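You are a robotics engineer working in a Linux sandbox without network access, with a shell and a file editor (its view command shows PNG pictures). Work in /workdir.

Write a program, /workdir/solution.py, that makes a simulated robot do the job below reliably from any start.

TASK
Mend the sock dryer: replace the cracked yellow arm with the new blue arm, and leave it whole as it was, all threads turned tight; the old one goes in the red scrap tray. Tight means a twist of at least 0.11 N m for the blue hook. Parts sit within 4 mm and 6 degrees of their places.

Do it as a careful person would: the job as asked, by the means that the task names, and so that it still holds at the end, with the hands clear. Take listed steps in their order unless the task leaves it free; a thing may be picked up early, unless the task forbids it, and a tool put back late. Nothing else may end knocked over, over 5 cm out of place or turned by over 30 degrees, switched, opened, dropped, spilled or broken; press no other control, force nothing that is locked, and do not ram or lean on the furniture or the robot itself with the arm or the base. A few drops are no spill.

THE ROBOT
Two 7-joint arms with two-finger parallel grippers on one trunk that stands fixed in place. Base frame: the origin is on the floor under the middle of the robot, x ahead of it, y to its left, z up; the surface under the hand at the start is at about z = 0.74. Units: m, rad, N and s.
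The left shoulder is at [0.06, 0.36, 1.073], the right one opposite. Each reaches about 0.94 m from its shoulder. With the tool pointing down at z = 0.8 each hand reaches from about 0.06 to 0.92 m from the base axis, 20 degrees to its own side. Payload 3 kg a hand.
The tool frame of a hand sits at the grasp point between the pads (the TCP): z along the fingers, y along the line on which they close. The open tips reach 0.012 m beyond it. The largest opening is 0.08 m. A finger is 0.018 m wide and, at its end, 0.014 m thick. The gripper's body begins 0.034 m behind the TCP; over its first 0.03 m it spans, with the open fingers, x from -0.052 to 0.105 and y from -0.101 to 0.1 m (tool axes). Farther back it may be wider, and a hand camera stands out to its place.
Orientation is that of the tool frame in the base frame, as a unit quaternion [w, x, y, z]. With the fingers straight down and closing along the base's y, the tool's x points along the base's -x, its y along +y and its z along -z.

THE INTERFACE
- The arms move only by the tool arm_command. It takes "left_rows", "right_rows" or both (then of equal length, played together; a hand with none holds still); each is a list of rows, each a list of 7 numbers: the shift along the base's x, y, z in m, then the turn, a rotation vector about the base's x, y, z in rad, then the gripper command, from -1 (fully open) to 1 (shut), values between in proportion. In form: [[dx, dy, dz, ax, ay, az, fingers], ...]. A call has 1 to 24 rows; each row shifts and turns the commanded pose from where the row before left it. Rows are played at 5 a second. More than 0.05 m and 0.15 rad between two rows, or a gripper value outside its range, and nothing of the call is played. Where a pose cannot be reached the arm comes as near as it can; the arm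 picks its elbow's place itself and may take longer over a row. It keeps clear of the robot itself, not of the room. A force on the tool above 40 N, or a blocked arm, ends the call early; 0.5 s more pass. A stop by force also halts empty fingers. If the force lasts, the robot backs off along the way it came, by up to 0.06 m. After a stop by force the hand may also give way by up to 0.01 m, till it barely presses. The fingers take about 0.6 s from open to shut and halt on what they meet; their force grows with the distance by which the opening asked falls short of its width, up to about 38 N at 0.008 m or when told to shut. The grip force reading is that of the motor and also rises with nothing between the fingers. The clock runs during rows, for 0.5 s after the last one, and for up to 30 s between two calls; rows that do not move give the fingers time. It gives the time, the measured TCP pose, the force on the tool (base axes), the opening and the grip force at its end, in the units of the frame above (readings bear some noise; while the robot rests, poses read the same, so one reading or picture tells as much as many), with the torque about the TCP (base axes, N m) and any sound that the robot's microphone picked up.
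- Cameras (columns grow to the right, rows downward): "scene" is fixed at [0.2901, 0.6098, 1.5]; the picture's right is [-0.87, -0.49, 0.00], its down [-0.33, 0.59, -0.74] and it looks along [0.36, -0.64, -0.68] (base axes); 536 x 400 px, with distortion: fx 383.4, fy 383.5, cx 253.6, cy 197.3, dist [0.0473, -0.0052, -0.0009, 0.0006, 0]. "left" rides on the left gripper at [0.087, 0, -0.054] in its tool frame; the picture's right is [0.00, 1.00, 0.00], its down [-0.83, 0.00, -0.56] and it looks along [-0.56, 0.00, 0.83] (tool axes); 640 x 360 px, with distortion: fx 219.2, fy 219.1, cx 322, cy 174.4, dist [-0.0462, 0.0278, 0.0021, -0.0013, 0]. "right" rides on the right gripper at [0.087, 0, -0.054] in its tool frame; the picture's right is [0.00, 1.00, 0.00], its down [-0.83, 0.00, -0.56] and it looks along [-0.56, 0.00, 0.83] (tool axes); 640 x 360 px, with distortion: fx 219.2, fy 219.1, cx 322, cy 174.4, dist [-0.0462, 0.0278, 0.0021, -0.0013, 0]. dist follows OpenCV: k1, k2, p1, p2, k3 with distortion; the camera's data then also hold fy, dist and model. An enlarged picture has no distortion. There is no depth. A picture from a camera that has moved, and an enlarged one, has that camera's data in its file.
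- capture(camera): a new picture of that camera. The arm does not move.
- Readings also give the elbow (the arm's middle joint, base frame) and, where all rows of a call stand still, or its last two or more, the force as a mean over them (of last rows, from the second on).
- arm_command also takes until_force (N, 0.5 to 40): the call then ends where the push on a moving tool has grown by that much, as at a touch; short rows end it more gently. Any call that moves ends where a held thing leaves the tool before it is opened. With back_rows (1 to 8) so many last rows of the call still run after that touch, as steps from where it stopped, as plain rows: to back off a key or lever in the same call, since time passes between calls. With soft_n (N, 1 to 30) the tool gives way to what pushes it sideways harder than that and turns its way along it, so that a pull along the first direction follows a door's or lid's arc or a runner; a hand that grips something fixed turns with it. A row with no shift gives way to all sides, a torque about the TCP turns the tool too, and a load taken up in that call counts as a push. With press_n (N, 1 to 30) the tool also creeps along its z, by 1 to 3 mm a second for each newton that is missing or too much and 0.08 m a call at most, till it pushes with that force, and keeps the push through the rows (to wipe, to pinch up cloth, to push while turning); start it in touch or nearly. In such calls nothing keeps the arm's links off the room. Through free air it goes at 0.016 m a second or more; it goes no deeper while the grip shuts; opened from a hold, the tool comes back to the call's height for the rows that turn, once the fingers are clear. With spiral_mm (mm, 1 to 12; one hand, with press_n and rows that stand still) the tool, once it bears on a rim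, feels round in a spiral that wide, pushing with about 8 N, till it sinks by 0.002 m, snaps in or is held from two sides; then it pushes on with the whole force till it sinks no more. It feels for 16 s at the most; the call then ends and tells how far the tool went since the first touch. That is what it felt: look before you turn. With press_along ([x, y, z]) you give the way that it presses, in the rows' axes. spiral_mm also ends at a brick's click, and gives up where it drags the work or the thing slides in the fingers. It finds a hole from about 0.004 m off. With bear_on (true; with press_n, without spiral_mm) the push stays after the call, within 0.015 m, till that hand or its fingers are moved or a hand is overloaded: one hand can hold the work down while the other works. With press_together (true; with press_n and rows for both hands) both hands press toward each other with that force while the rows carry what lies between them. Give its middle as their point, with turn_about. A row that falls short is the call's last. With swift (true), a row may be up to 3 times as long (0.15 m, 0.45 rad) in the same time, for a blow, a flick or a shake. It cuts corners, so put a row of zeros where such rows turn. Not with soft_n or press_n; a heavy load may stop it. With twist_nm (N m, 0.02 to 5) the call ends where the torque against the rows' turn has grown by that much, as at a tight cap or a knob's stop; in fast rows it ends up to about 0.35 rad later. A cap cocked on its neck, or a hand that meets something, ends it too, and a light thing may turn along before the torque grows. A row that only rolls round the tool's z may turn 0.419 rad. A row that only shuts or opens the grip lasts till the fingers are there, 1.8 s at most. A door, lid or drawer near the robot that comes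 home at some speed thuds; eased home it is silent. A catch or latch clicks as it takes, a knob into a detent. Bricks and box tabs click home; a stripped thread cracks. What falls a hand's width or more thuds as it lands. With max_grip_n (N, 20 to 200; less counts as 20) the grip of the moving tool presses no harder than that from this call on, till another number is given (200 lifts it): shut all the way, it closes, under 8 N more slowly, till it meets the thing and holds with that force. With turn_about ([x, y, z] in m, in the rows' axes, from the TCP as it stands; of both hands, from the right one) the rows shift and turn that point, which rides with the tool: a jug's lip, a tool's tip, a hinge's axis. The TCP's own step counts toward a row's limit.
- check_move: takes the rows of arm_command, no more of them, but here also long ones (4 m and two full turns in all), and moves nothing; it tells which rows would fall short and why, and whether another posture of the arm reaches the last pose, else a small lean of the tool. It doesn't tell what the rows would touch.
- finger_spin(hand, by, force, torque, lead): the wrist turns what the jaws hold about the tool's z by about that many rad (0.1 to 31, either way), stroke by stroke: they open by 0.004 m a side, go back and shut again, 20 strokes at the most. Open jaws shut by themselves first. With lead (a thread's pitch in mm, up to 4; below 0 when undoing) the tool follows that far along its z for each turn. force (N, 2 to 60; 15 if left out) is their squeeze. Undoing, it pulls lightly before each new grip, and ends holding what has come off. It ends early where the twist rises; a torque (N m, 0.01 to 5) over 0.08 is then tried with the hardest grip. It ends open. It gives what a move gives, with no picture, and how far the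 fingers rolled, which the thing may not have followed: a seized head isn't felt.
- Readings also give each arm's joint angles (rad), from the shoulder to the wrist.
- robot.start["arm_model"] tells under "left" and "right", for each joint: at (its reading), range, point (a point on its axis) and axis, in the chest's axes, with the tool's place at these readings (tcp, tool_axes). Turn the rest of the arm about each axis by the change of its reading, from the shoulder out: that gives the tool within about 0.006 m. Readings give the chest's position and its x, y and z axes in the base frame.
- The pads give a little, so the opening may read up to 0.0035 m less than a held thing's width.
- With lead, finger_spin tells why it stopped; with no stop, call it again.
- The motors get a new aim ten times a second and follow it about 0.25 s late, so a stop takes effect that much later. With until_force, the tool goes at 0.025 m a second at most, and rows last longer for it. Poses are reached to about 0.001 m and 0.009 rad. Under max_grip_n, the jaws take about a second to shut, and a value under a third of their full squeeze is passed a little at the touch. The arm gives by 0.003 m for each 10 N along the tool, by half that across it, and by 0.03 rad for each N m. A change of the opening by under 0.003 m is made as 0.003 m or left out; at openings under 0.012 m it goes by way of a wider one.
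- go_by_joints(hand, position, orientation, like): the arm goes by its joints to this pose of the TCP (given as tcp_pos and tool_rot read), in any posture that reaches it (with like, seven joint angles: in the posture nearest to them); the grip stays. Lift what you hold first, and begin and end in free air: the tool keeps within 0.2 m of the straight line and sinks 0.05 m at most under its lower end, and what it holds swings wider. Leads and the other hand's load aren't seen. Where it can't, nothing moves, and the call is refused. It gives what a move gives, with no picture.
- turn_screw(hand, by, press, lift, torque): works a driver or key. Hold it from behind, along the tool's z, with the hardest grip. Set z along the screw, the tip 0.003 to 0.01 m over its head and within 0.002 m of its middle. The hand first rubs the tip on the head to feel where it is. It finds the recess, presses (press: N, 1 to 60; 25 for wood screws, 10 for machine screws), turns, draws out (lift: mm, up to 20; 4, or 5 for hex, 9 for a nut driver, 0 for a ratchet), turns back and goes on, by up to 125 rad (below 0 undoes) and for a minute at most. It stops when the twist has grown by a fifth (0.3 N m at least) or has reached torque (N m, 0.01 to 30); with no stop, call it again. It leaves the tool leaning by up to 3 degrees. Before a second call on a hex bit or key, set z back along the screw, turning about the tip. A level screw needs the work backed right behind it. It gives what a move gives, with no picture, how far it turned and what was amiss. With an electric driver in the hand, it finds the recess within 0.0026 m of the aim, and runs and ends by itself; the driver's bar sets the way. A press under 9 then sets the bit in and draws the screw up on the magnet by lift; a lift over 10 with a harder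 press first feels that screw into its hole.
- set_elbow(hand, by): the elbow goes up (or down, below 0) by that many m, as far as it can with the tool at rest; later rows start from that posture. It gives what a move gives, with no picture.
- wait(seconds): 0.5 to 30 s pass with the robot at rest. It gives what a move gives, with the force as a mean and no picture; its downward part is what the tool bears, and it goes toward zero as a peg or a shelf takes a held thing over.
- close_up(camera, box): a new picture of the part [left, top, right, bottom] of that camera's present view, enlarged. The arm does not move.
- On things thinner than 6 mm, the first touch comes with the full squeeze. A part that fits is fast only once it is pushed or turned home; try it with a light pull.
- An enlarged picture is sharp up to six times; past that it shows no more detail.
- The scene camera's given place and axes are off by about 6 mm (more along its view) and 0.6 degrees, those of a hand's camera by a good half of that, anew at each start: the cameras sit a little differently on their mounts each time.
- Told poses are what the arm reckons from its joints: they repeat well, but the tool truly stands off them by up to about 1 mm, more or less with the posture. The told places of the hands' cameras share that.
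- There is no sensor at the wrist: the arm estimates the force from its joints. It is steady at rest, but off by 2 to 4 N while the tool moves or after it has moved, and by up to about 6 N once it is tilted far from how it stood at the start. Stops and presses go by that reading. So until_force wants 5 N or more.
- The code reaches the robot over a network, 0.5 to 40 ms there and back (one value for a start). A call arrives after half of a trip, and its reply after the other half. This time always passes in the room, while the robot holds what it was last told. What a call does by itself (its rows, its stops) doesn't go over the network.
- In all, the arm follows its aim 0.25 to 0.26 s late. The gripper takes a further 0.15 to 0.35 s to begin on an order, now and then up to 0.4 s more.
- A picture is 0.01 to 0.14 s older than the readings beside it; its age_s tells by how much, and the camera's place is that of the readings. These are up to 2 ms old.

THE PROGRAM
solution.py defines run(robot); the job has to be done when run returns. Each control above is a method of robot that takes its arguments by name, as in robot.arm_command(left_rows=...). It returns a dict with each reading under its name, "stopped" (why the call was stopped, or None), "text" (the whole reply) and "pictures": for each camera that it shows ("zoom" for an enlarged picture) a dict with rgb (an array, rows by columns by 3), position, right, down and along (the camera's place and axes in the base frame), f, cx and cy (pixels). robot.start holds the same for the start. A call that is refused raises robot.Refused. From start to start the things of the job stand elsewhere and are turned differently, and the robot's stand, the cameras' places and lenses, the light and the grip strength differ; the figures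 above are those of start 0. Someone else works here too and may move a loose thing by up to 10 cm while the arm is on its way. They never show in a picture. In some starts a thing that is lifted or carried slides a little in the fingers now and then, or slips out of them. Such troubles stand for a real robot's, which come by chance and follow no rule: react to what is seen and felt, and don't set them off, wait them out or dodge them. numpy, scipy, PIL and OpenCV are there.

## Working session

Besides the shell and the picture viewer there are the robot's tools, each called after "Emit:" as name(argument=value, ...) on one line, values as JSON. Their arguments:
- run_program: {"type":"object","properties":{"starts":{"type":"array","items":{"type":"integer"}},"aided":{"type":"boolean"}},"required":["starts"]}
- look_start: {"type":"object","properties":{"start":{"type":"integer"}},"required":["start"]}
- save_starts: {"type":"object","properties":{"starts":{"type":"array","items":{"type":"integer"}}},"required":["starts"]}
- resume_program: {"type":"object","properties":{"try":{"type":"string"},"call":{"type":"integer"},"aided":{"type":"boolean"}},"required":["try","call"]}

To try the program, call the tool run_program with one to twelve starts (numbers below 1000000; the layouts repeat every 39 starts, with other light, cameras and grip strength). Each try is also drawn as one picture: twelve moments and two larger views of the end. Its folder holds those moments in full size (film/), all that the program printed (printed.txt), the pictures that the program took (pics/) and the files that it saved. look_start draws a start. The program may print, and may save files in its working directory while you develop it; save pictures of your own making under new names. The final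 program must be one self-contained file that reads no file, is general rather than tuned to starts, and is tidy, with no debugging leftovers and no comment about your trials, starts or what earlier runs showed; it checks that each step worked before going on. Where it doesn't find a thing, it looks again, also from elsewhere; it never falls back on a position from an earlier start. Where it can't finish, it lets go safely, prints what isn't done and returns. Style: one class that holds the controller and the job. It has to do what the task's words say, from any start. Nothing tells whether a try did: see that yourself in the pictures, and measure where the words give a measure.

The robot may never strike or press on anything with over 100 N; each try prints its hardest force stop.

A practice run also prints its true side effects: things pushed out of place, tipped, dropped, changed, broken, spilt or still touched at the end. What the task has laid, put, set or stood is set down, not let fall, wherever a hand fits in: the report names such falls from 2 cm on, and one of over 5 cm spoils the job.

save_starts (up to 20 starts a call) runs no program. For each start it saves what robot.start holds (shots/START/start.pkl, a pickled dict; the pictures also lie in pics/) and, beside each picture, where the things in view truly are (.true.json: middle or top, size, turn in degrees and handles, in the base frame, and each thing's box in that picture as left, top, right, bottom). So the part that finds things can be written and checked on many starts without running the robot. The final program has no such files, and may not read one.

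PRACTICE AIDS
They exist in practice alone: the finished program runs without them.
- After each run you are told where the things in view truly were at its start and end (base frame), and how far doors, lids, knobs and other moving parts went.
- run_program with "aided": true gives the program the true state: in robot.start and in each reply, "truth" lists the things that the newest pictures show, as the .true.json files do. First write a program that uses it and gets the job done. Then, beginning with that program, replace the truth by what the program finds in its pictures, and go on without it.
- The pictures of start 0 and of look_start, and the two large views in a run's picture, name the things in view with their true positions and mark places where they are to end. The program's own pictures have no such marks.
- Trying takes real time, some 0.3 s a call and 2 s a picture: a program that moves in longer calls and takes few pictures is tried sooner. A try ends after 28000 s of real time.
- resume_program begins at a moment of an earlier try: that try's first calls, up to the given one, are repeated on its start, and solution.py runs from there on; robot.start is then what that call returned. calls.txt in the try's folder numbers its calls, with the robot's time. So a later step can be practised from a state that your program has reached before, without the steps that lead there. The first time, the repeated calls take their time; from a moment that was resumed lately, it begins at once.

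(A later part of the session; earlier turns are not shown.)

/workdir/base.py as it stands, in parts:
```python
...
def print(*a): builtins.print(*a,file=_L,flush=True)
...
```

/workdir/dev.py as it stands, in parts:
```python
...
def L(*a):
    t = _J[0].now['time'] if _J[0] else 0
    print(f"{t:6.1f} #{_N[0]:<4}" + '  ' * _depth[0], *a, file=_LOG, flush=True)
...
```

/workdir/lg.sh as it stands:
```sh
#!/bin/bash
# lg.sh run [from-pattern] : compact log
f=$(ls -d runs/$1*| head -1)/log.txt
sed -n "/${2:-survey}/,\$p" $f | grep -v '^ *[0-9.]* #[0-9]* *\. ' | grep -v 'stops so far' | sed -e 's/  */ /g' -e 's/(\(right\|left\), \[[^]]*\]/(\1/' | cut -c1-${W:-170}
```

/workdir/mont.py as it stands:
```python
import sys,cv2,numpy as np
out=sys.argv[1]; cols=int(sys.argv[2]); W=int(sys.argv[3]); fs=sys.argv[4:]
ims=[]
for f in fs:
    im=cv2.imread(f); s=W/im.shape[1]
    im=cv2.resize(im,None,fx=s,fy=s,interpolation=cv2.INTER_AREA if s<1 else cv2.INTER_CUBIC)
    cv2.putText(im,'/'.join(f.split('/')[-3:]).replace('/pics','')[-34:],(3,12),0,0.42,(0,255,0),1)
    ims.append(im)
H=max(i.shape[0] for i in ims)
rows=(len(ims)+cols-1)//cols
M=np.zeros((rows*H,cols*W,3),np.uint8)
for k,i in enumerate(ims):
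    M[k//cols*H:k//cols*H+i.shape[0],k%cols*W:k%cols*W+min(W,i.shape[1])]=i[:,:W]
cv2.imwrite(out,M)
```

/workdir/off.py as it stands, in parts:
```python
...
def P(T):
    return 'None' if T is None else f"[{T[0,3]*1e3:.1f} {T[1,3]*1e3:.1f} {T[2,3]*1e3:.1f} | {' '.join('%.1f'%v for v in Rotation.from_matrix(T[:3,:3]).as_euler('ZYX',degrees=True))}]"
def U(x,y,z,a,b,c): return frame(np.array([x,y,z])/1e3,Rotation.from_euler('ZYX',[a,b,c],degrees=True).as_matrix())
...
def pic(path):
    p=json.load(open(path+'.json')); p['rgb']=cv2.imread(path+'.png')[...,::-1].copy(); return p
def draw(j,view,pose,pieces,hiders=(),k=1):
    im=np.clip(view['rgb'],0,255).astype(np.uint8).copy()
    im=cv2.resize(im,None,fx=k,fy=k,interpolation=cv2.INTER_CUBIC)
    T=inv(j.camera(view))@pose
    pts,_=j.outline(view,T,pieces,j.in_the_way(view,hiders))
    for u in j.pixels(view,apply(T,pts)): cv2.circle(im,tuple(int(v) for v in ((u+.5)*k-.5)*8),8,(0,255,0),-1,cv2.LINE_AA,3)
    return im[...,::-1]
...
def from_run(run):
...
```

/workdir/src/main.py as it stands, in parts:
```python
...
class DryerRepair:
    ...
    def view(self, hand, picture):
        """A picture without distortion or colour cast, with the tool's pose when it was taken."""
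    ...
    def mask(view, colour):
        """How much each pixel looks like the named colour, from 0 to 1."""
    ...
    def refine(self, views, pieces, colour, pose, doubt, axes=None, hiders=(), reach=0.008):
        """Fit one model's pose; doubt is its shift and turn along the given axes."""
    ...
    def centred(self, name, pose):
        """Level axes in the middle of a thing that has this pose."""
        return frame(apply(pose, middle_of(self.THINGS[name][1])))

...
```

Emit:
run_program(starts=[0,13,15,21,27,28], aided=true)

```text
start 0: the program ran to its end; ended at 374 s after 226 calls; force stops 0; side effects: none; picture: runs/032_start0/film.png
truly, at the start (base frame, m): blue arm middle [0.68, -0.145, 0.785], turned -90.0 degrees; blue arm middle [0.762, -0.097, 0.785], turned -30.0 degrees; blue arm middle [0.762, -0.003, 0.785], turned 30.0 degrees; blue arm middle [0.68, 0.044, 0.785], turned 90.0 degrees; blue arm middle [0.673, -0.38, 0.797], turned 0.0 degrees; blue arm middle [0.598, -0.097, 0.785], turned -150.0 degrees; hub lid middle [0.68, -0.05, 0.83], turned -90.0 degrees; blue hook middle [0.68, -0.05, 0.882], turned -90.0 degrees; cracked yellow arm middle [0.598, -0.003, 0.785], turned 150.0 degrees; scrap tray top [0.68, 0.29, 0.744], turned -90.0 degrees; red scrap tray middle [0.68, 0.29, 0.755], turned -90.0 degrees
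truly, at the end (base frame, m): blue arm middle [0.68, -0.145, 0.785], turned -90.0 degrees; blue arm middle [0.762, -0.097, 0.784], turned -30.0 degrees; blue arm middle [0.762, -0.003, 0.784], turned 30.0 degrees; blue arm middle [0.68, 0.044, 0.784], turned 90.0 degrees; blue arm middle [0.673, -0.38, 0.797], turned 0.0 degrees; blue arm middle [0.598, -0.097, 0.784], turned -150.0 degrees; hub lid middle [0.649, -0.148, 0.749], turned -61.0 degrees; blue hook middle [0.584, -0.15, 0.75], turned 11.0 degrees; cracked yellow arm middle [0.669, 0.162, 0.745], turned 178.0 degrees; scrap tray top [0.68, 0.29, 0.744], turned -90.0 degrees
Trouble: the hook slipped out of the right hand.
Trouble: the lid slipped out of the right hand.
Trouble: the old arm slipped out of the left hand.
solution.py:1615: UserWarning: Gimbal lock detected. Setting third angle to zero since it is not possible to uniquely determine all angles.
  if isinstance(x, (tuple, list)): return '(' + ', '.join(F(v) for v in x) + ')' if len(x) < 7 else f'list{len(x)}'
Trouble: the old arm is not where it was.
Trouble: the old arm is not where it was.
Trouble: the old arm is not where it was.
Trouble: the old arm is not where it was.
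Trouble: the old arm is not where it was.
Trouble: the old arm is not where it was.
Giving up: too much went wrong with the old arm. Not done: scrap the old arm, fit the new arm, put the lid back, screw the hook tight.

start 13: the program ran to its end; ended at 401 s after 248 calls; force stops 0; side effects: none; picture: runs/032_start13/film.png
truly, at the start (base frame, m): blue arm middle [0.78, -0.045, 0.785], turned -90.0 degrees; blue arm middle [0.862, 0.003, 0.785], turned -30.0 degrees; blue arm middle [0.862, 0.097, 0.785], turned 30.0 degrees; blue arm middle [0.78, 0.144, 0.785], turned 90.0 degrees; blue arm middle [0.773, -0.28, 0.797], turned 0.0 degrees; blue arm middle [0.698, 0.003, 0.785], turned -150.0 degrees; hub lid middle [0.78, 0.05, 0.83], turned -90.0 degrees; blue hook middle [0.78, 0.05, 0.882], turned -90.0 degrees; cracked yellow arm middle [0.698, 0.097, 0.785], turned 150.0 degrees; scrap tray top [0.78, 0.39, 0.744], turned -90.0 degrees; red scrap tray middle [0.78, 0.39, 0.755], turned -90.0 degrees
truly, at the end (base frame, m): blue arm middle [0.78, -0.045, 0.784], turned -90.0 degrees; blue arm middle [0.862, 0.003, 0.784], turned -30.0 degrees; blue arm middle [0.862, 0.097, 0.784], turned 30.0 degrees; blue arm middle [0.78, 0.144, 0.784], turned 90.0 degrees; blue arm middle [0.72, 0.116, 0.745], turned -108.0 degrees; blue arm middle [0.698, 0.003, 0.784], turned -150.0 degrees; hub lid middle [0.589, -0.119, 0.749], turned -90.0 degrees; blue hook middle [0.644, 0.219, 0.783], turned -28.0 degrees; cracked yellow arm middle [0.769, 0.368, 0.749], turned 179.0 degrees; scrap tray top [0.78, 0.39, 0.744], turned -90.0 degrees
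Trouble: the hook slipped out of the left hand.
Trouble: the lid slipped out of the left hand.
Trouble: the old arm slipped out of the left hand.
Trouble: the new arm slipped out of the right hand.
Trouble: neither hand can get at the new arm.
Trouble: neither hand can get at the new arm.
Trouble: neither hand can get at the new arm.
Trouble: neither hand can get at the new arm.
Trouble: neither hand can get at the new arm.
Trouble: neither hand can get at the new arm.
Giving up: too much went wrong with the new arm. Not done: fit the new arm, put the lid back, screw the hook tight.

start 15: the program ran to its end; ended at 485 s after 287 calls; force stops 0; side effects: none; picture: runs/032_start15/film.png
truly, at the start (base frame, m): blue arm middle [0.68, -0.245, 0.785], turned -90.0 degrees; blue arm middle [0.762, -0.197, 0.785], turned -30.0 degrees; blue arm middle [0.762, -0.103, 0.785], turned 30.0 degrees; blue arm middle [0.68, -0.056, 0.785], turned 90.0 degrees; blue arm middle [0.673, -0.48, 0.797], turned 0.0 degrees; blue arm middle [0.598, -0.197, 0.785], turned -150.0 degrees; hub lid middle [0.68, -0.15, 0.83], turned -90.0 degrees; blue hook middle [0.68, -0.15, 0.882], turned -90.0 degrees; cracked yellow arm middle [0.598, -0.103, 0.785], turned 150.0 degrees; scrap tray top [0.68, 0.19, 0.744], turned -90.0 degrees
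truly, at the end (base frame, m): blue arm middle [0.68, -0.245, 0.784], turned -90.0 degrees; blue arm middle [0.762, -0.197, 0.784], turned -30.0 degrees; blue arm middle [0.762, -0.103, 0.784], turned 30.0 degrees; blue arm middle [0.68, -0.056, 0.784], turned 90.0 degrees; blue arm middle [0.545, -0.011, 0.745], turned -129.0 degrees; blue arm middle [0.598, -0.197, 0.784], turned -150.0 degrees; hub lid middle [0.732, -0.234, 0.749], turned -5.0 degrees; blue hook middle [0.564, -0.321, 0.783], turned -123.0 degrees; cracked yellow arm middle [0.678, 0.16, 0.749], turned 178.0 degrees; scrap tray top [0.68, 0.19, 0.744], turned -90.0 degrees
Trouble: the hook slipped out of the right hand.
Trouble: the lid slipped out of the right hand.
Trouble: the old arm slipped out of the left hand.
Trouble: the new arm slipped out of the right hand.
solution.py:1615: UserWarning: Gimbal lock detected. Setting third angle to zero since it is not possible to uniquely determine all angles.
  if isinstance(x, (tuple, list)): return '(' + ', '.join(F(v) for v in x) + ')' if len(x) < 7 else f'list{len(x)}'
Trouble: the new arm is not where it was.
Trouble: the new arm is not where it was.
Trouble: the new arm is not where it was.
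Trouble: the new arm is not where it was.
Trouble: the new arm is not where it was.
Trouble: the fingers missed the new arm.
Giving up: too much went wrong with the new arm. Not done: fit the new arm, put the lid back, screw the hook tight.

start 21: the program ran to its end; ended at 382 s after 233 calls; force stops 0; side effects: none; picture: runs/032_start21/film.png
truly, at the start (base frame, m): blue arm middle [0.68, -0.145, 0.785], turned -90.0 degrees; blue arm middle [0.762, -0.097, 0.785], turned -30.0 degrees; blue arm middle [0.762, -0.003, 0.785], turned 30.0 degrees; blue arm middle [0.68, 0.044, 0.785], turned 90.0 degrees; blue arm middle [0.673, -0.38, 0.797], turned 0.0 degrees; blue arm middle [0.598, -0.097, 0.785], turned -150.0 degrees; hub lid middle [0.68, -0.05, 0.83], turned -90.0 degrees; blue hook middle [0.68, -0.05, 0.882], turned -90.0 degrees; cracked yellow arm middle [0.598, -0.003, 0.785], turned 150.0 degrees; scrap tray top [0.68, 0.29, 0.744], turned -90.0 degrees; red scrap tray middle [0.68, 0.29, 0.755], turned -90.0 degrees
truly, at the end (base frame, m): 
Trouble: the hook slipped out of the right hand.
Trouble: the lid slipped out of the right hand.
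Trouble: the old arm slipped out of the left hand.
Trouble: the new arm slipped out of the right hand.
Trouble: neither hand can get at the new arm.
Trouble: neither hand can get at the new arm.
Trouble: neither hand can get at the new arm.
Trouble: neither hand can get at the new arm.
Trouble: neither hand can get at the new arm.
Trouble: neither hand can get at the new arm.
Giving up: too much went wrong with the new arm. Not done: fit the new arm, put the lid back, screw the hook tight.

start 27: the program ran to its end; ended at 373 s after 232 calls; force stops 0; side effects: none; picture: runs/032_start27/film.png
truly, at the start (base frame, m): blue arm middle [0.68, -0.245, 0.785], turned -90.0 degrees; blue arm middle [0.762, -0.197, 0.785], turned -30.0 degrees; blue arm middle [0.762, -0.103, 0.785], turned 30.0 degrees; blue arm middle [0.68, -0.056, 0.785], turned 90.0 degrees; blue arm middle [0.673, -0.48, 0.797], turned 0.0 degrees; blue arm middle [0.598, -0.197, 0.785], turned -150.0 degrees; hub lid middle [0.68, -0.15, 0.83], turned -90.0 degrees; blue hook middle [0.68, -0.15, 0.882], turned -90.0 degrees; cracked yellow arm middle [0.598, -0.103, 0.785], turned 150.0 degrees; scrap tray top [0.68, 0.19, 0.744], turned -90.0 degrees; red scrap tray middle [0.68, 0.19, 0.755], turned -90.0 degrees
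truly, at the end (base frame, m): blue arm middle [0.68, -0.245, 0.784], turned -90.0 degrees; blue arm middle [0.762, -0.197, 0.784], turned -30.0 degrees; blue arm middle [0.762, -0.103, 0.784], turned 30.0 degrees; blue arm middle [0.68, -0.056, 0.784], turned 90.0 degrees; blue arm middle [0.647, -0.191, 0.797], turned -154.0 degrees; blue arm middle [0.598, -0.197, 0.784], turned -150.0 degrees; hub lid middle [0.73, -0.274, 0.749], turned -168.0 degrees; blue hook middle [0.585, -0.283, 0.783], turned -104.0 degrees; cracked yellow arm middle [0.672, 0.169, 0.749], turned -179.0 degrees; scrap tray top [0.68, 0.189, 0.744], turned -90.0 degrees
Trouble: the hook slipped out of the right hand.
Trouble: the lid slipped out of the right hand.
Trouble: the old arm slipped out of the left hand.
Trouble: the new arm slipped out of the right hand.
Trouble: neither hand can get at the new arm.
Trouble: neither hand can get at the new arm.
Trouble: neither hand can get at the new arm.
Trouble: neither hand can get at the new arm.
Trouble: neither hand can get at the new arm.
Trouble: neither hand can get at the new arm.
Giving up: too much went wrong with the new arm. Not done: fit the new arm, put the lid back, screw the hook tight.

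start 28: the program ran to its end; ended at 554 s after 363 calls; force stops 0; side effects: none; picture: runs/032_start28/film.png
truly, at the start (base frame, m): blue arm middle [0.68, -0.045, 0.785], turned -90.0 degrees; blue arm middle [0.762, 0.003, 0.785], turned -30.0 degrees; blue arm middle [0.762, 0.097, 0.785], turned 30.0 degrees; blue arm middle [0.68, 0.144, 0.785], turned 90.0 degrees; blue arm middle [0.673, -0.28, 0.797], turned 0.0 degrees; blue arm middle [0.598, 0.003, 0.785], turned -150.0 degrees; hub lid middle [0.68, 0.05, 0.83], turned -90.0 degrees; blue hook middle [0.68, 0.05, 0.882], turned -90.0 degrees; cracked yellow arm middle [0.598, 0.097, 0.785], turned 150.0 degrees; scrap tray top [0.68, 0.39, 0.744], turned -90.0 degrees; red scrap tray middle [0.68, 0.39, 0.755], turned -90.0 degrees
truly, at the end (base frame, m): blue arm middle [0.68, -0.045, 0.784], turned -90.0 degrees; blue arm middle [0.762, 0.003, 0.784], turned -30.0 degrees; blue arm middle [0.762, 0.097, 0.784], turned 30.0 degrees; blue arm middle [0.68, 0.144, 0.784], turned 90.0 degrees; blue arm middle [0.598, 0.097, 0.785], turned 150.0 degrees; blue arm middle [0.598, 0.003, 0.784], turned -150.0 degrees; hub lid middle [0.679, 0.049, 0.83], turned -89.0 degrees; blue hook middle [0.659, -0.061, 0.75], turned -180.0 degrees; cracked yellow arm middle [0.672, 0.368, 0.749], turned 175.0 degrees; scrap tray top [0.68, 0.389, 0.744], turned -90.0 degrees
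Trouble: the hook slipped out of the left hand.
Trouble: the lid slipped out of the left hand.
Trouble: the old arm slipped out of the left hand.
Trouble: the new arm slipped out of the right hand.
Trouble: the new arm slipped out of the left hand.
Trouble: the lid slipped out of the right hand.
Trouble: neither hand can get at the hook.
Trouble: neither hand can get at the hook.
Trouble: neither hand can get at the hook.
Trouble: neither hand can get at the hook.
Trouble: neither hand can get at the hook.
Trouble: neither hand can get at the hook.
Trouble: neither hand can get at the hook.
Giving up: too much went wrong with the hook. Not done: screw the hook tight.
```

```bash
cd /workdir && cat > dr.py <<'E'
"""summary of induced drops"""
import sys,re,glob
for f in sorted(glob.glob(f'runs/{sys.argv[1]}*/log.txt')):
    print(f.split('/')[1]); L=open(f).read().split('\n')
    for i,l in enumerate(L):
        if 'DROP' in l:
            hub=[float(v) for v in re.search(r'hub \[(.*?)\]',l)[1].split()]
            name=re.search(r'DROP (.*) row',l)[1]
            key={'hook':'blue hook','lid':'hub lid','old arm':'cracked yellow','new arm':'blue arm'}[name]
            t=next((m for m in L[i:i+40] if 'TRUTH '+key in m),None); r=next((m for m in L[i:] if 'recognise' in m),'')
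            s=''
            if t:
                c=eval(re.search(r'\[.*\]',t)[0]); dx,dy=c[0]-hub[0],c[1]-hub[1]
                s=f'-> ({dx:.3f},{dy:.3f}) r={(dx*dx+dy*dy)**.5:.3f} z={c[2]-.74:.3f} '+t.split(']')[-1]
            print('  ',re.sub(r' +',' ',l.split('DROP')[1].split('hub')[0]),s,'| share',r.split(',')[-1].strip())
E
python dr.py 032; cd runs; python ../mont.py /tmp/m.png 3 640 $(for r in 032_start0 032_start13 032_start15 032_start21 032_start27 032_start28; do ls $r/film/* | tail -3 | head -1; done); ls 032_start0/film
```

```text
032_start0
    hook row 4/23 at [-35.3 -47.2 111.5 | 138.8 0.1 -0.1]  -> (-0.074,-0.102) r=0.126 z=0.010  -17.0 100 | share 0.7632)
    lid row 9/21 at [-80.2 -114.0 106.4 | 150.1 0.1 0.1]  -> (-0.031,-0.098) r=0.103 z=0.009  -61.0 0 | share 0.8732)
    old arm row 15/23 at [58.6 207.6 105.6 | 171.7 -16.5 -0.3]  -> (-0.011,0.213) r=0.213 z=0.005  178.0 90 | share 0.4126)
032_start13
    hook row 16/21 at [-154.3 180.2 106.7 | 126.8 0.1 0.2]  -> (-0.139,0.162) r=0.213 z=0.043  -46.0 0 | share 0.9290)
    lid row 0/21 at [-4.8 -4.5 139.4 | 150.4 0.2 -0.0]  -> (0.001,-0.001) r=0.001 z=0.090  -90.0 0 | share 0.2191)
    old arm row 10/24 at [25.8 117.6 165.0 | 161.5 -8.4 -0.0]  -> (-0.025,0.126) r=0.128 z=0.049  -156.0 15 | share 0.7291)
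    new arm row 25/34 at [4.9 -9.3 176.9 | -171.4 0.3 0.2]  -> (-0.061,0.066) r=0.090 z=0.005  -108.0 90 | share 0.9525)
032_start15
    hook row 16/22 at [-128.3 -189.8 68.6 | 46.4 0.2 0.4]  -> (-0.116,-0.171) r=0.207 z=0.043  -123.0 0 | share 0.8826)
    lid row 11/25 at [48.5 -121.4 108.6 | 71.2 0.1 -0.1]  -> (0.052,-0.084) r=0.099 z=0.009  -5.0 180 | share 0.9327)
    old arm row 1/24 at [-15.9 8.4 170.4 | 149.7 1.5 -0.0]  -> (-0.081,0.048) r=0.094 z=0.051  150.0 12 | share 0.8487)
    new arm row 26/34 at [4.6 -7.4 176.7 | -178.9 0.2 -0.1]  -> (-0.135,0.139) r=0.194 z=0.005  -129.0 90 | share 0.9627)
032_start21
    hook row 18/23 at [-143.8 -200.6 65.5 | 67.8 0.2 0.2]  -> (-0.050,-0.185) r=0.192 z=0.010  -72.0 99 | share 0.9201)
    lid row 9/20 at [-87.0 99.2 106.5 | 133.4 -0.1 0.0]  -> (-0.107,0.138) r=0.175 z=0.009  158.0 180 | share 0.8974)
    old arm row 12/23 at [40.8 156.5 140.5 | 165.9 -11.7 0.1]   | share 0.7028)
    new arm row 7/34 at [-79.2 -193.6 173.3 | -45.2 -0.3 0.1]   | share 0.9365)
032_start27
    hook row 13/22 at [-108.3 -150.3 79.6 | 65.9 -0.0 0.1]  -> (-0.095,-0.132) r=0.163 z=0.043  -104.0 0 | share 0.8291)
    lid row 13/25 at [56.9 -139.6 108.1 | 58.2 0.0 0.1]  -> (0.050,-0.123) r=0.133 z=0.009  -168.0 0 | share 0.8972)
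    old arm row 12/24 at [39.4 149.9 143.0 | 164.7 -10.7 -0.1]  -> (-0.013,0.142) r=0.143 z=0.051  151.0 17 | share 0.7275)
    new arm row 23/33 at [8.3 -13.4 177.4 | -164.6 0.1 0.2]  -> (-0.033,-0.040) r=0.052 z=0.057  -154.0 22 | share 0.7832)
032_start28
    hook row 13/23 at [-34.3 -41.5 118.2 | 176.1 0.2 -0.2]  -> (-0.021,-0.110) r=0.112 z=0.010  -180.0 100 | share 0.7926)
    lid row 18/22 at [-147.1 -212.5 62.2 | 179.4 0.2 0.1]  -> (-0.138,-0.192) r=0.236 z=0.009  -64.0 0 | share 0.9506)
    old arm row 10/24 at [25.2 117.4 143.3 | 161.4 -8.1 -0.2]  -> (-0.021,0.136) r=0.138 z=0.050  153.0 14 | share 0.7721)
    new arm row 30/34 at [-13.4 8.2 175.4 | 153.5 -0.2 -0.1]  -> (-0.051,0.003) r=0.051 z=0.057  154.0 22 | share 0.9115)
    lid row 10/25 at [-87.6 -122.9 107.2 | 169.0 -0.5 0.1]  -> (-0.104,-0.147) r=0.180 z=0.009  -71.0 0 | share 0.9167)
00_0s.png
01_18s.png
02_42s.png
03_61s.png
04_93s.png
05_115s.png
06_148s.png
07_175s.png
08_222s.png
09_266s.png
10_332s.png
11_374s.png
```

View /tmp/m.png

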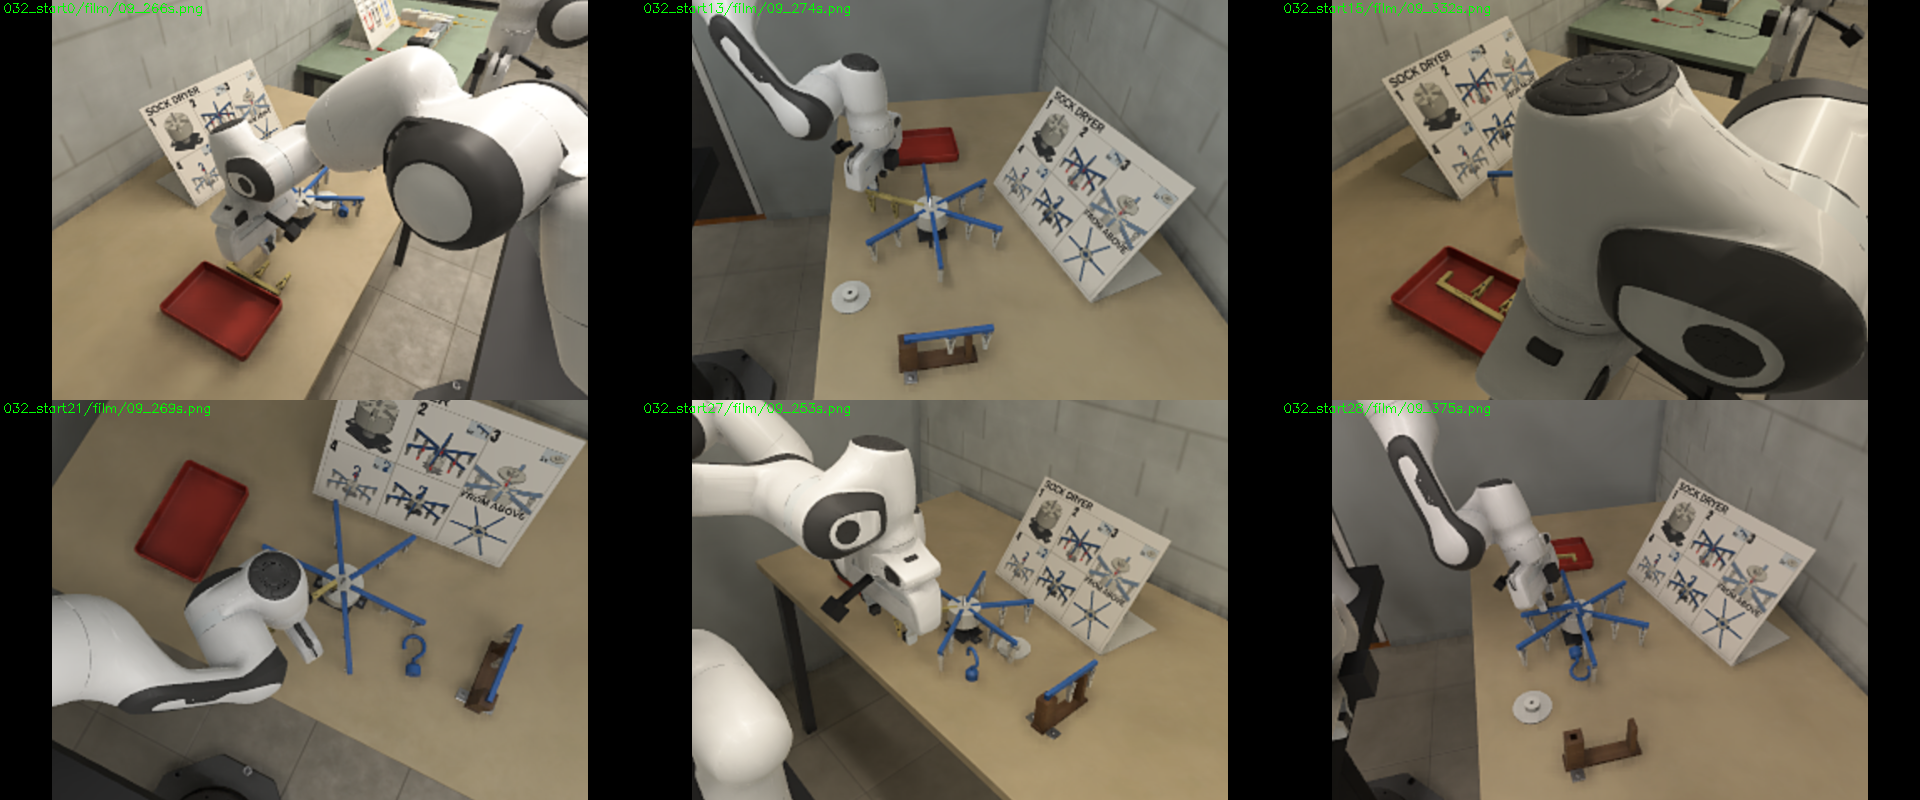

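```bash
cd /workdir && W=170 ./lg.sh 032_start0 'DROP old' | head -24; W=170 ./lg.sh 032_start15 'DROP new' | head -22; W=170 ./lg.sh 032_start15 'DROP new' | tail -24 | head -12; W=170 ./lg.sh 032_start28 'DROP new' | head -48 | cut -c1-150; cd runs; python ../mont.py /tmp/m.png 3 640 $(ls 032_start0/pics/*zoom.png | tail -2) $(ls 032_start0/pics/*left.png | tail -1)  $(ls 032_start15/pics/*zoom.png | tail -3)
```

```text
 265.6 #152 DROP old arm row 15/23 at [58.6 207.6 105.6 | 171.7 -16.5 -0.3] hub [ 0.68 -0.051]
 265.6 #152 ! scrap RuntimeError('the old arm slipped out of the left hand')
 265.6 #152 > locate(left, old arm)
 265.6 #152 > hunt(left, old arm, [0.6541 0.1696 0.8342])
 271.6 #156 TRUTH cracked yellow arm [0.669, 0.162, 0.745] 178.0 90
 276.4 #160 < recognise() = ([748.0 193.5 745.0 | 177.7 0.6 90.1], 0.4126) 
 276.4 #160 < hunt = ([748.0 193.5 745.0 | 177.7 0.6 90.1], 0.4126) 
 276.4 #160 > hunt(right, old arm, [ 0.5796 -0.0505 0.8203])
 289.1 #168 < recognise() = ([747.6 193.5 746.1 | 177.8 0.2 89.7], 0.7183) 
 289.1 #168 < hunt = ([747.6 193.5 746.1 | 177.8 0.2 89.7], 0.7183) 
 289.1 #168 > locate(left, tray)
 296.0 #171 < glance() = ([674.9 291.2 740.9 | -0.0 -0.2 0.0], 0.7699) 
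 296.0 #171 < is_scrapped() = False 
 296.0 #171 > scrap(old arm)
 296.0 #171 > fetch(old arm, f, left)
 296.0 #171 < choose_grip() = (left, ([6.0 7.0 -27.0 | 90.0 -90.0 0.0], 0.0120)) 
 296.0 #171 > pick_up(left, old arm, ([6.0 7.0 -27.0 | 90.0 -90.0 0.0], 0.0120))
 302.4 #175 < examine() = ([749.2 186.7 741.4 | 176.4 -3.0 86.1], 0.3659) 
 302.4 #175 ! pick_up RuntimeError('the old arm is not where it was')
 302.4 #175 ! fetch RuntimeError('the old arm is not where it was')
 302.4 #175 ! scrap RuntimeError('the old arm is not where it was')
 302.4 #175 > locate(left, old arm)
 307.3 #178 < glance() = ([747.6 193.5 746.1 | 177.8 0.3 89.8], 0.7159) 
 307.3 #178 > locate(left, tray)
 364.1 #216 DROP new arm row 26/34 at [4.6 -7.4 176.7 | -178.9 0.2 -0.1] hub [ 0.68 -0.15]
 364.1 #216 ! line_up RuntimeError('the new arm slipped out of the right hand')
 364.1 #216 ! find_socket RuntimeError('the new arm slipped out of the right hand')
 364.1 #216 ! fit_arm RuntimeError('the new arm slipped out of the right hand')
 364.1 #216 > locate(right, new arm)
 364.1 #216 > hunt(right, new arm, [ 0.6064 -0.1592 0.8972])
 369.1 #220 TRUTH blue arm [0.545, -0.011, 0.745] -129.0 90
 373.8 #224 < recognise() = ([621.8 28.8 744.6 | -128.9 0.3 -90.4], 0.9627) 
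 373.8 #224 < hunt = ([621.8 28.8 744.6 | -128.9 0.3 -90.4], 0.9627) 
 373.8 #224 < is_fitted() = False 
 373.8 #224 > fit_arm(new arm)
 373.8 #224 > fetch(new arm, f, right)
 373.8 #224 < choose_grip() = (right, ([144.0 -7.0 -55.0 | -90.0 -90.0 0.0], 0.0090)) 
 373.8 #224 > pick_up(right, new arm, ([144.0 -7.0 -55.0 | -90.0 -90.0 0.0], 0.0090))
 380.9 #228 < examine() = ([621.7 27.2 744.5 | -130.5 0.2 -90.5], 0.3741) 
 380.9 #228 ! pick_up RuntimeError('the new arm is not where it was')
 380.9 #228 ! fetch RuntimeError('the new arm is not where it was')
 380.9 #228 ! fit_arm RuntimeError('the new arm is not where it was')
 380.9 #228 > locate(left, new arm)
 388.6 #232 < glance() = ([621.9 28.4 744.8 | -128.5 0.2 -90.4], 0.9259) 
 388.6 #232 < is_fitted() = False 
 388.6 #232 > fit_arm(new arm)
 448.8 #264 < examine() = ([622.5 32.3 741.2 | -129.0 0.2 -91.3], 0.5308) 
 448.8 #264 ! pick_up RuntimeError('the new arm is not where it was')
 448.8 #264 ! fetch RuntimeError('the new arm is not where it was')
 448.8 #264 ! fit_arm RuntimeError('the new arm is not where it was')
 448.8 #264 > locate(left, new arm)
 456.7 #268 < glance() = ([621.9 28.7 745.0 | -128.5 0.2 -90.5], 0.9245) 
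 456.7 #268 < is_fitted() = False 
 456.7 #268 > fit_arm(new arm)
 456.7 #268 > fetch(new arm, f, right)
 456.7 #268 < choose_grip() = (right, ([144.0 -7.0 -55.0 | -90.0 -90.0 0.0], 0.0090)) 
 459.6 #269 > pick_up(right, new arm, ([144.0 -7.0 -55.0 | -90.0 -90.0 0.0], 0.0090))
 465.9 #273 < examine() = ([623.3 37.7 734.2 | -129.3 1.2 -96.7], 0.7419) 
 351.1 #212 DROP new arm row 30/34 at [-13.4 8.2 175.4 | 153.5 -0.2 -0.1] hub [0.679 0.05 ]
 351.1 #212 ! line_up RuntimeError('the new arm slipped out of the right hand')
 351.1 #212 ! find_socket RuntimeError('the new arm slipped out of the right hand')
 351.1 #212 ! fit_arm RuntimeError('the new arm slipped out of the right hand')
 351.1 #212 > locate(left, new arm)
 351.1 #212 > hunt(left, new arm, [0.5952 0.0933 0.8954])
 360.1 #217 TRUTH blue arm [0.628, 0.053, 0.797] 154.0 22
 364.9 #221 < recognise() = ([681.6 26.7 858.1 | 154.2 22.0 7.2], 0.9115) 
 364.9 #221 < hunt = ([681.6 26.7 858.1 | 154.2 22.0 7.2], 0.9115) 
 364.9 #221 < is_fitted() = False 
 364.9 #221 > fit_arm(new arm)
 364.9 #221 > fetch(new arm, f, left)
 364.9 #221 < choose_grip() = (left, ([77.0 0.0 -7.0 | -0.0 0.0 180.0], 0.0100)) 
 364.9 #221 > pick_up(left, new arm, ([77.0 0.0 -7.0 | -0.0 0.0 180.0], 0.0100))
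 372.4 #225 < examine() = ([682.9 26.3 858.3 | 154.2 22.0 7.2], 0.9187) 
 376.9 #231 < settle(left) = None tcp [612.2 63.0 850.2 | -25.5 -21.8 -7.1] F[-0.3, 2.8, -0.6] M[-0.28, -0.06, -0.14] op 0.0323
 379.5 #232 < feel(left) = 0.0014 tcp [619.8 55.9 824.0 | -25.8 -22.2 -7.3] F[-0.5, 1.8, -1.8] M[-0.29, -0.09, 0.0] op 0.0323
 385.5 #235 < feel(left, 15) = 0.0007 tcp [619.6 56.2 869.5 | -25.8 -22.2 -7.3] F[2.9, 1.9, 0.2] M[-0.1, 0.17, -0.19] op 0.0088
 385.5 #235 < fetch = left 
 385.5 #235 > find_socket(left)
 385.5 #235 > line_up(left, 0.0440)
 385.5 #235 < is_aside() = True 
 385.5 #235 < is_aside() = True 
 385.5 #235 < is_aside() = True 
 385.5 #235 < is_aside() = True 
 388.8 #238 TRUTH blue arm [0.591, 0.101, 0.832] 150.0 0
 388.8 #238 < examine() = ([661.2 59.6 870.5 | 149.8 1.6 0.1], 0.9468) 
 388.8 #238 grip change(tool frame) [2.9 0.3 13.9 | 0.1 -1.6 0.0] now [661.2 59.6 870.5 | 149.8 1.6 0.1]
 389.6 #240 TRUTH blue arm [0.591, 0.101, 0.841] 150.0 1
 389.6 #240 < measure_dryer() = [680.3 50.1 820.5 | 150.0 0.0 0.0] 
 392.6 #244 < settle(left, [-0.0745 0.0001 0.0062]) = None tcp [599.5 96.8 872.6 | -30.3 1.3 0.0] F[1.5, -1.7, -0.4] M[0.07, 0.11, 0.12] op 0.0088
 395.3 #245 < feel(left, 5, 0.0015) = 0.0003 tcp [599.7 96.6 860.2 | -30.3 1.4 -0.0] F[1.1, -0.8, -1.2] M[0.09, 0.19, 0.04] op 0.0088
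 395.3 #246 TRUTH blue arm [0.593, 0.101, 0.816] 150.0 1
 395.3 #246 < examine() = ([661.5 60.7 849.1 | 149.7 -1.0 0.1], 0.9714) 
 395.3 #246 grip change(tool frame) [2.6 -0.1 1.8 | -0.1 1.0 0.0] now [661.5 60.7 849.1 | 149.7 -1.0 0.1]
 398.5 #247 < feel(left, 5, 0.0005) = 0.0007 tcp [604.7 94.1 860.1 | -30.3 1.4 -0.0] F[0.5, 0.2, -1.3] M[-0.12, 0.25, -0.05] op 0.0088
 398.5 #247 > let_down(left)
 398.5 #248 STOP stopped in row 2 (left hand): the held thing left the tool; the commanded pose is now the 
 399.1 #248 ! feel RuntimeError('the new arm slipped out of the left hand')
 399.1 #248 ! let_down RuntimeError('the new arm slipped out of the left hand')
 399.1 #248 ! fit_arm RuntimeError('the new arm slipped out of the left hand')
 399.1 #248 > locate(left, new arm)
 399.1 #248 > hunt(left, new arm, [0.5983 0.0985 0.8303])
 404.9 #252 TRUTH blue arm [0.599, 0.096, 0.792] 150.0 11
 409.7 #256 < recognise() = ([660.8 61.0 840.1 | 149.9 10.6 -3.3], 0.8873) 
 409.7 #256 < hunt = ([660.8 61.0 840.1 | 149.9 10.6 -3.3], 0.8873) 
 409.7 #256 < is_fitted() = False 
 409.7 #256 > fit_arm(new arm)
```

View /tmp/m.png

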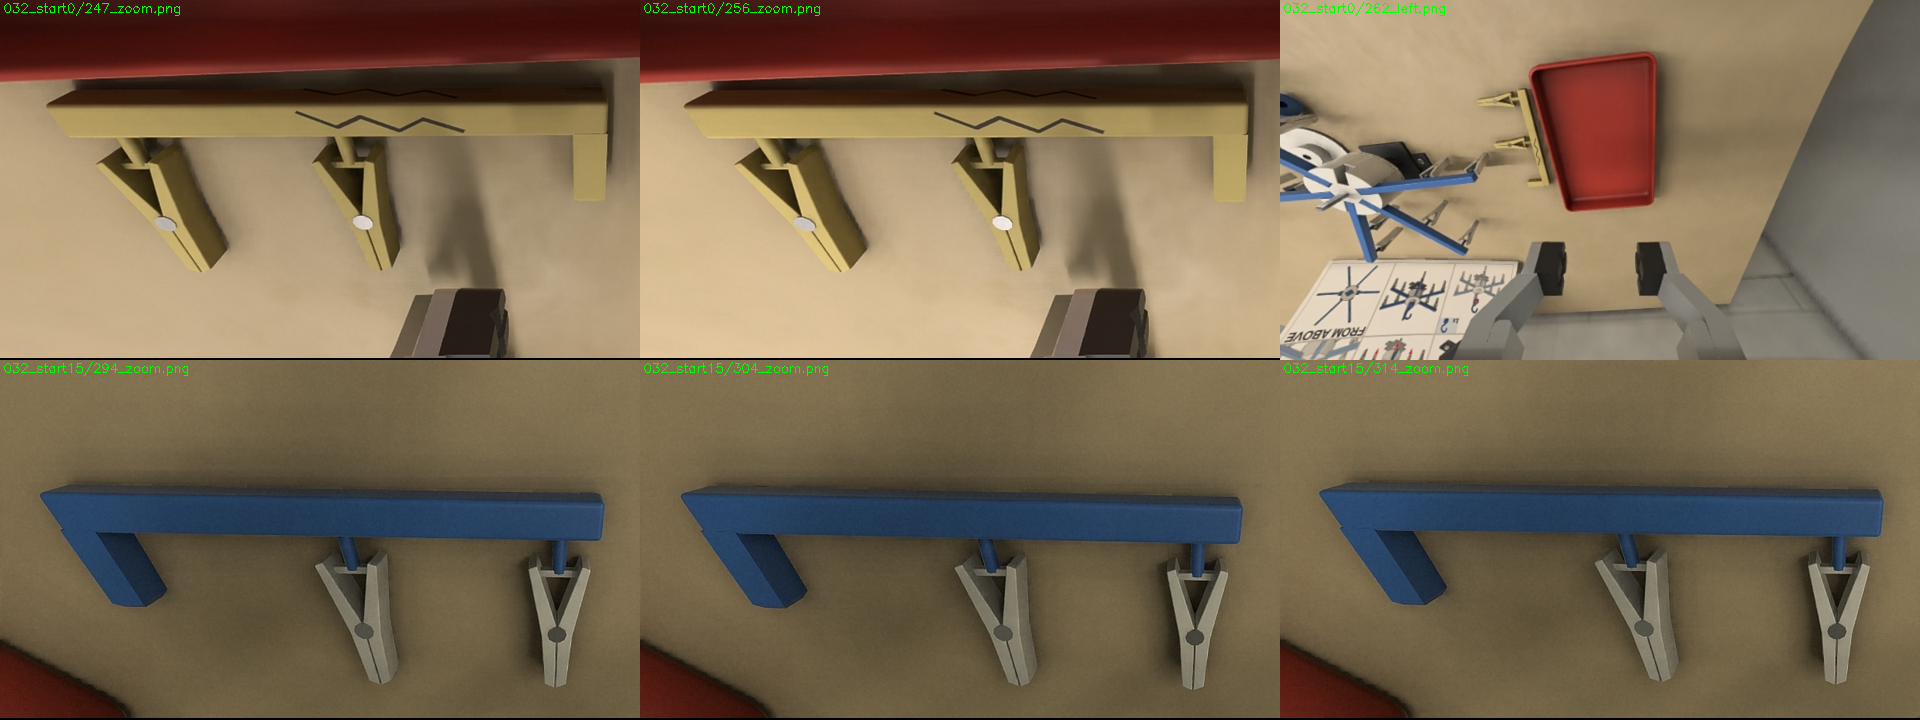

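```bash
cd /workdir && cat > /tmp/h.py <<'E'
from off import *
ims=[]
for run,n,h,name,T in [('032_start0','247_zoom','left','old arm',U(747.6,193.5,745.3,177.8,0.2,89.9)),('032_start15','294_zoom','right','new arm',U(621.8,28.8,744.6,-128.9,.3,-90.4))]:
    j=from_run(run); p=pic(f'runs/{run}/pics/'+n); v=dict(j.view(h,p),opening=.033)
    print({k:p[k] for k in p if k!='rgb'})
    col,pcs,_=j.THINGS[name]
    ims.append(draw(j,v,T,pcs)); ims.append(np.dstack([np.uint8(j.mask(v,col)*255)]*3))
    pose,sh=j.refine([v],pcs,col,T,(.004,.004,.0007,.005,.005,.08),j.centred(name,T)); print(P(pose),sh)
    ims.append(draw(j,v,pose,pcs))
cv2.imwrite('/tmp/m.png',np.vstack([np.hstack(ims[:3]),np.hstack(ims[3:])]))
E
./py /tmp/h.py
```

```text
{'position': [0.7417, 0.2527, 0.8617], 'right': [0.9992, -0.0367, 0.0097], 'down': [-0.0357, -0.8253, 0.5636], 'along': [-0.0127, -0.5636, -0.8259], 'f': 458.1, 'cx': 582.5, 'cy': 147.7, 'age_s': 0.042}
[749.1 188.0 745.8 | 175.5 0.2 89.7] 0.20334928229665072
{'position': [0.5582, -0.1046, 0.8585], 'right': [-0.6221, -0.7829, -0.0038], 'down': [-0.6466, 0.5111, 0.5662], 'along': [-0.4414, 0.3548, -0.8242], 'f': 395.0, 'cx': 543.7, 'cy': 266.3, 'age_s': 0.028}
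[621.8 27.4 744.5 | -130.6 0.3 -90.4] 0.3814814814814815
```

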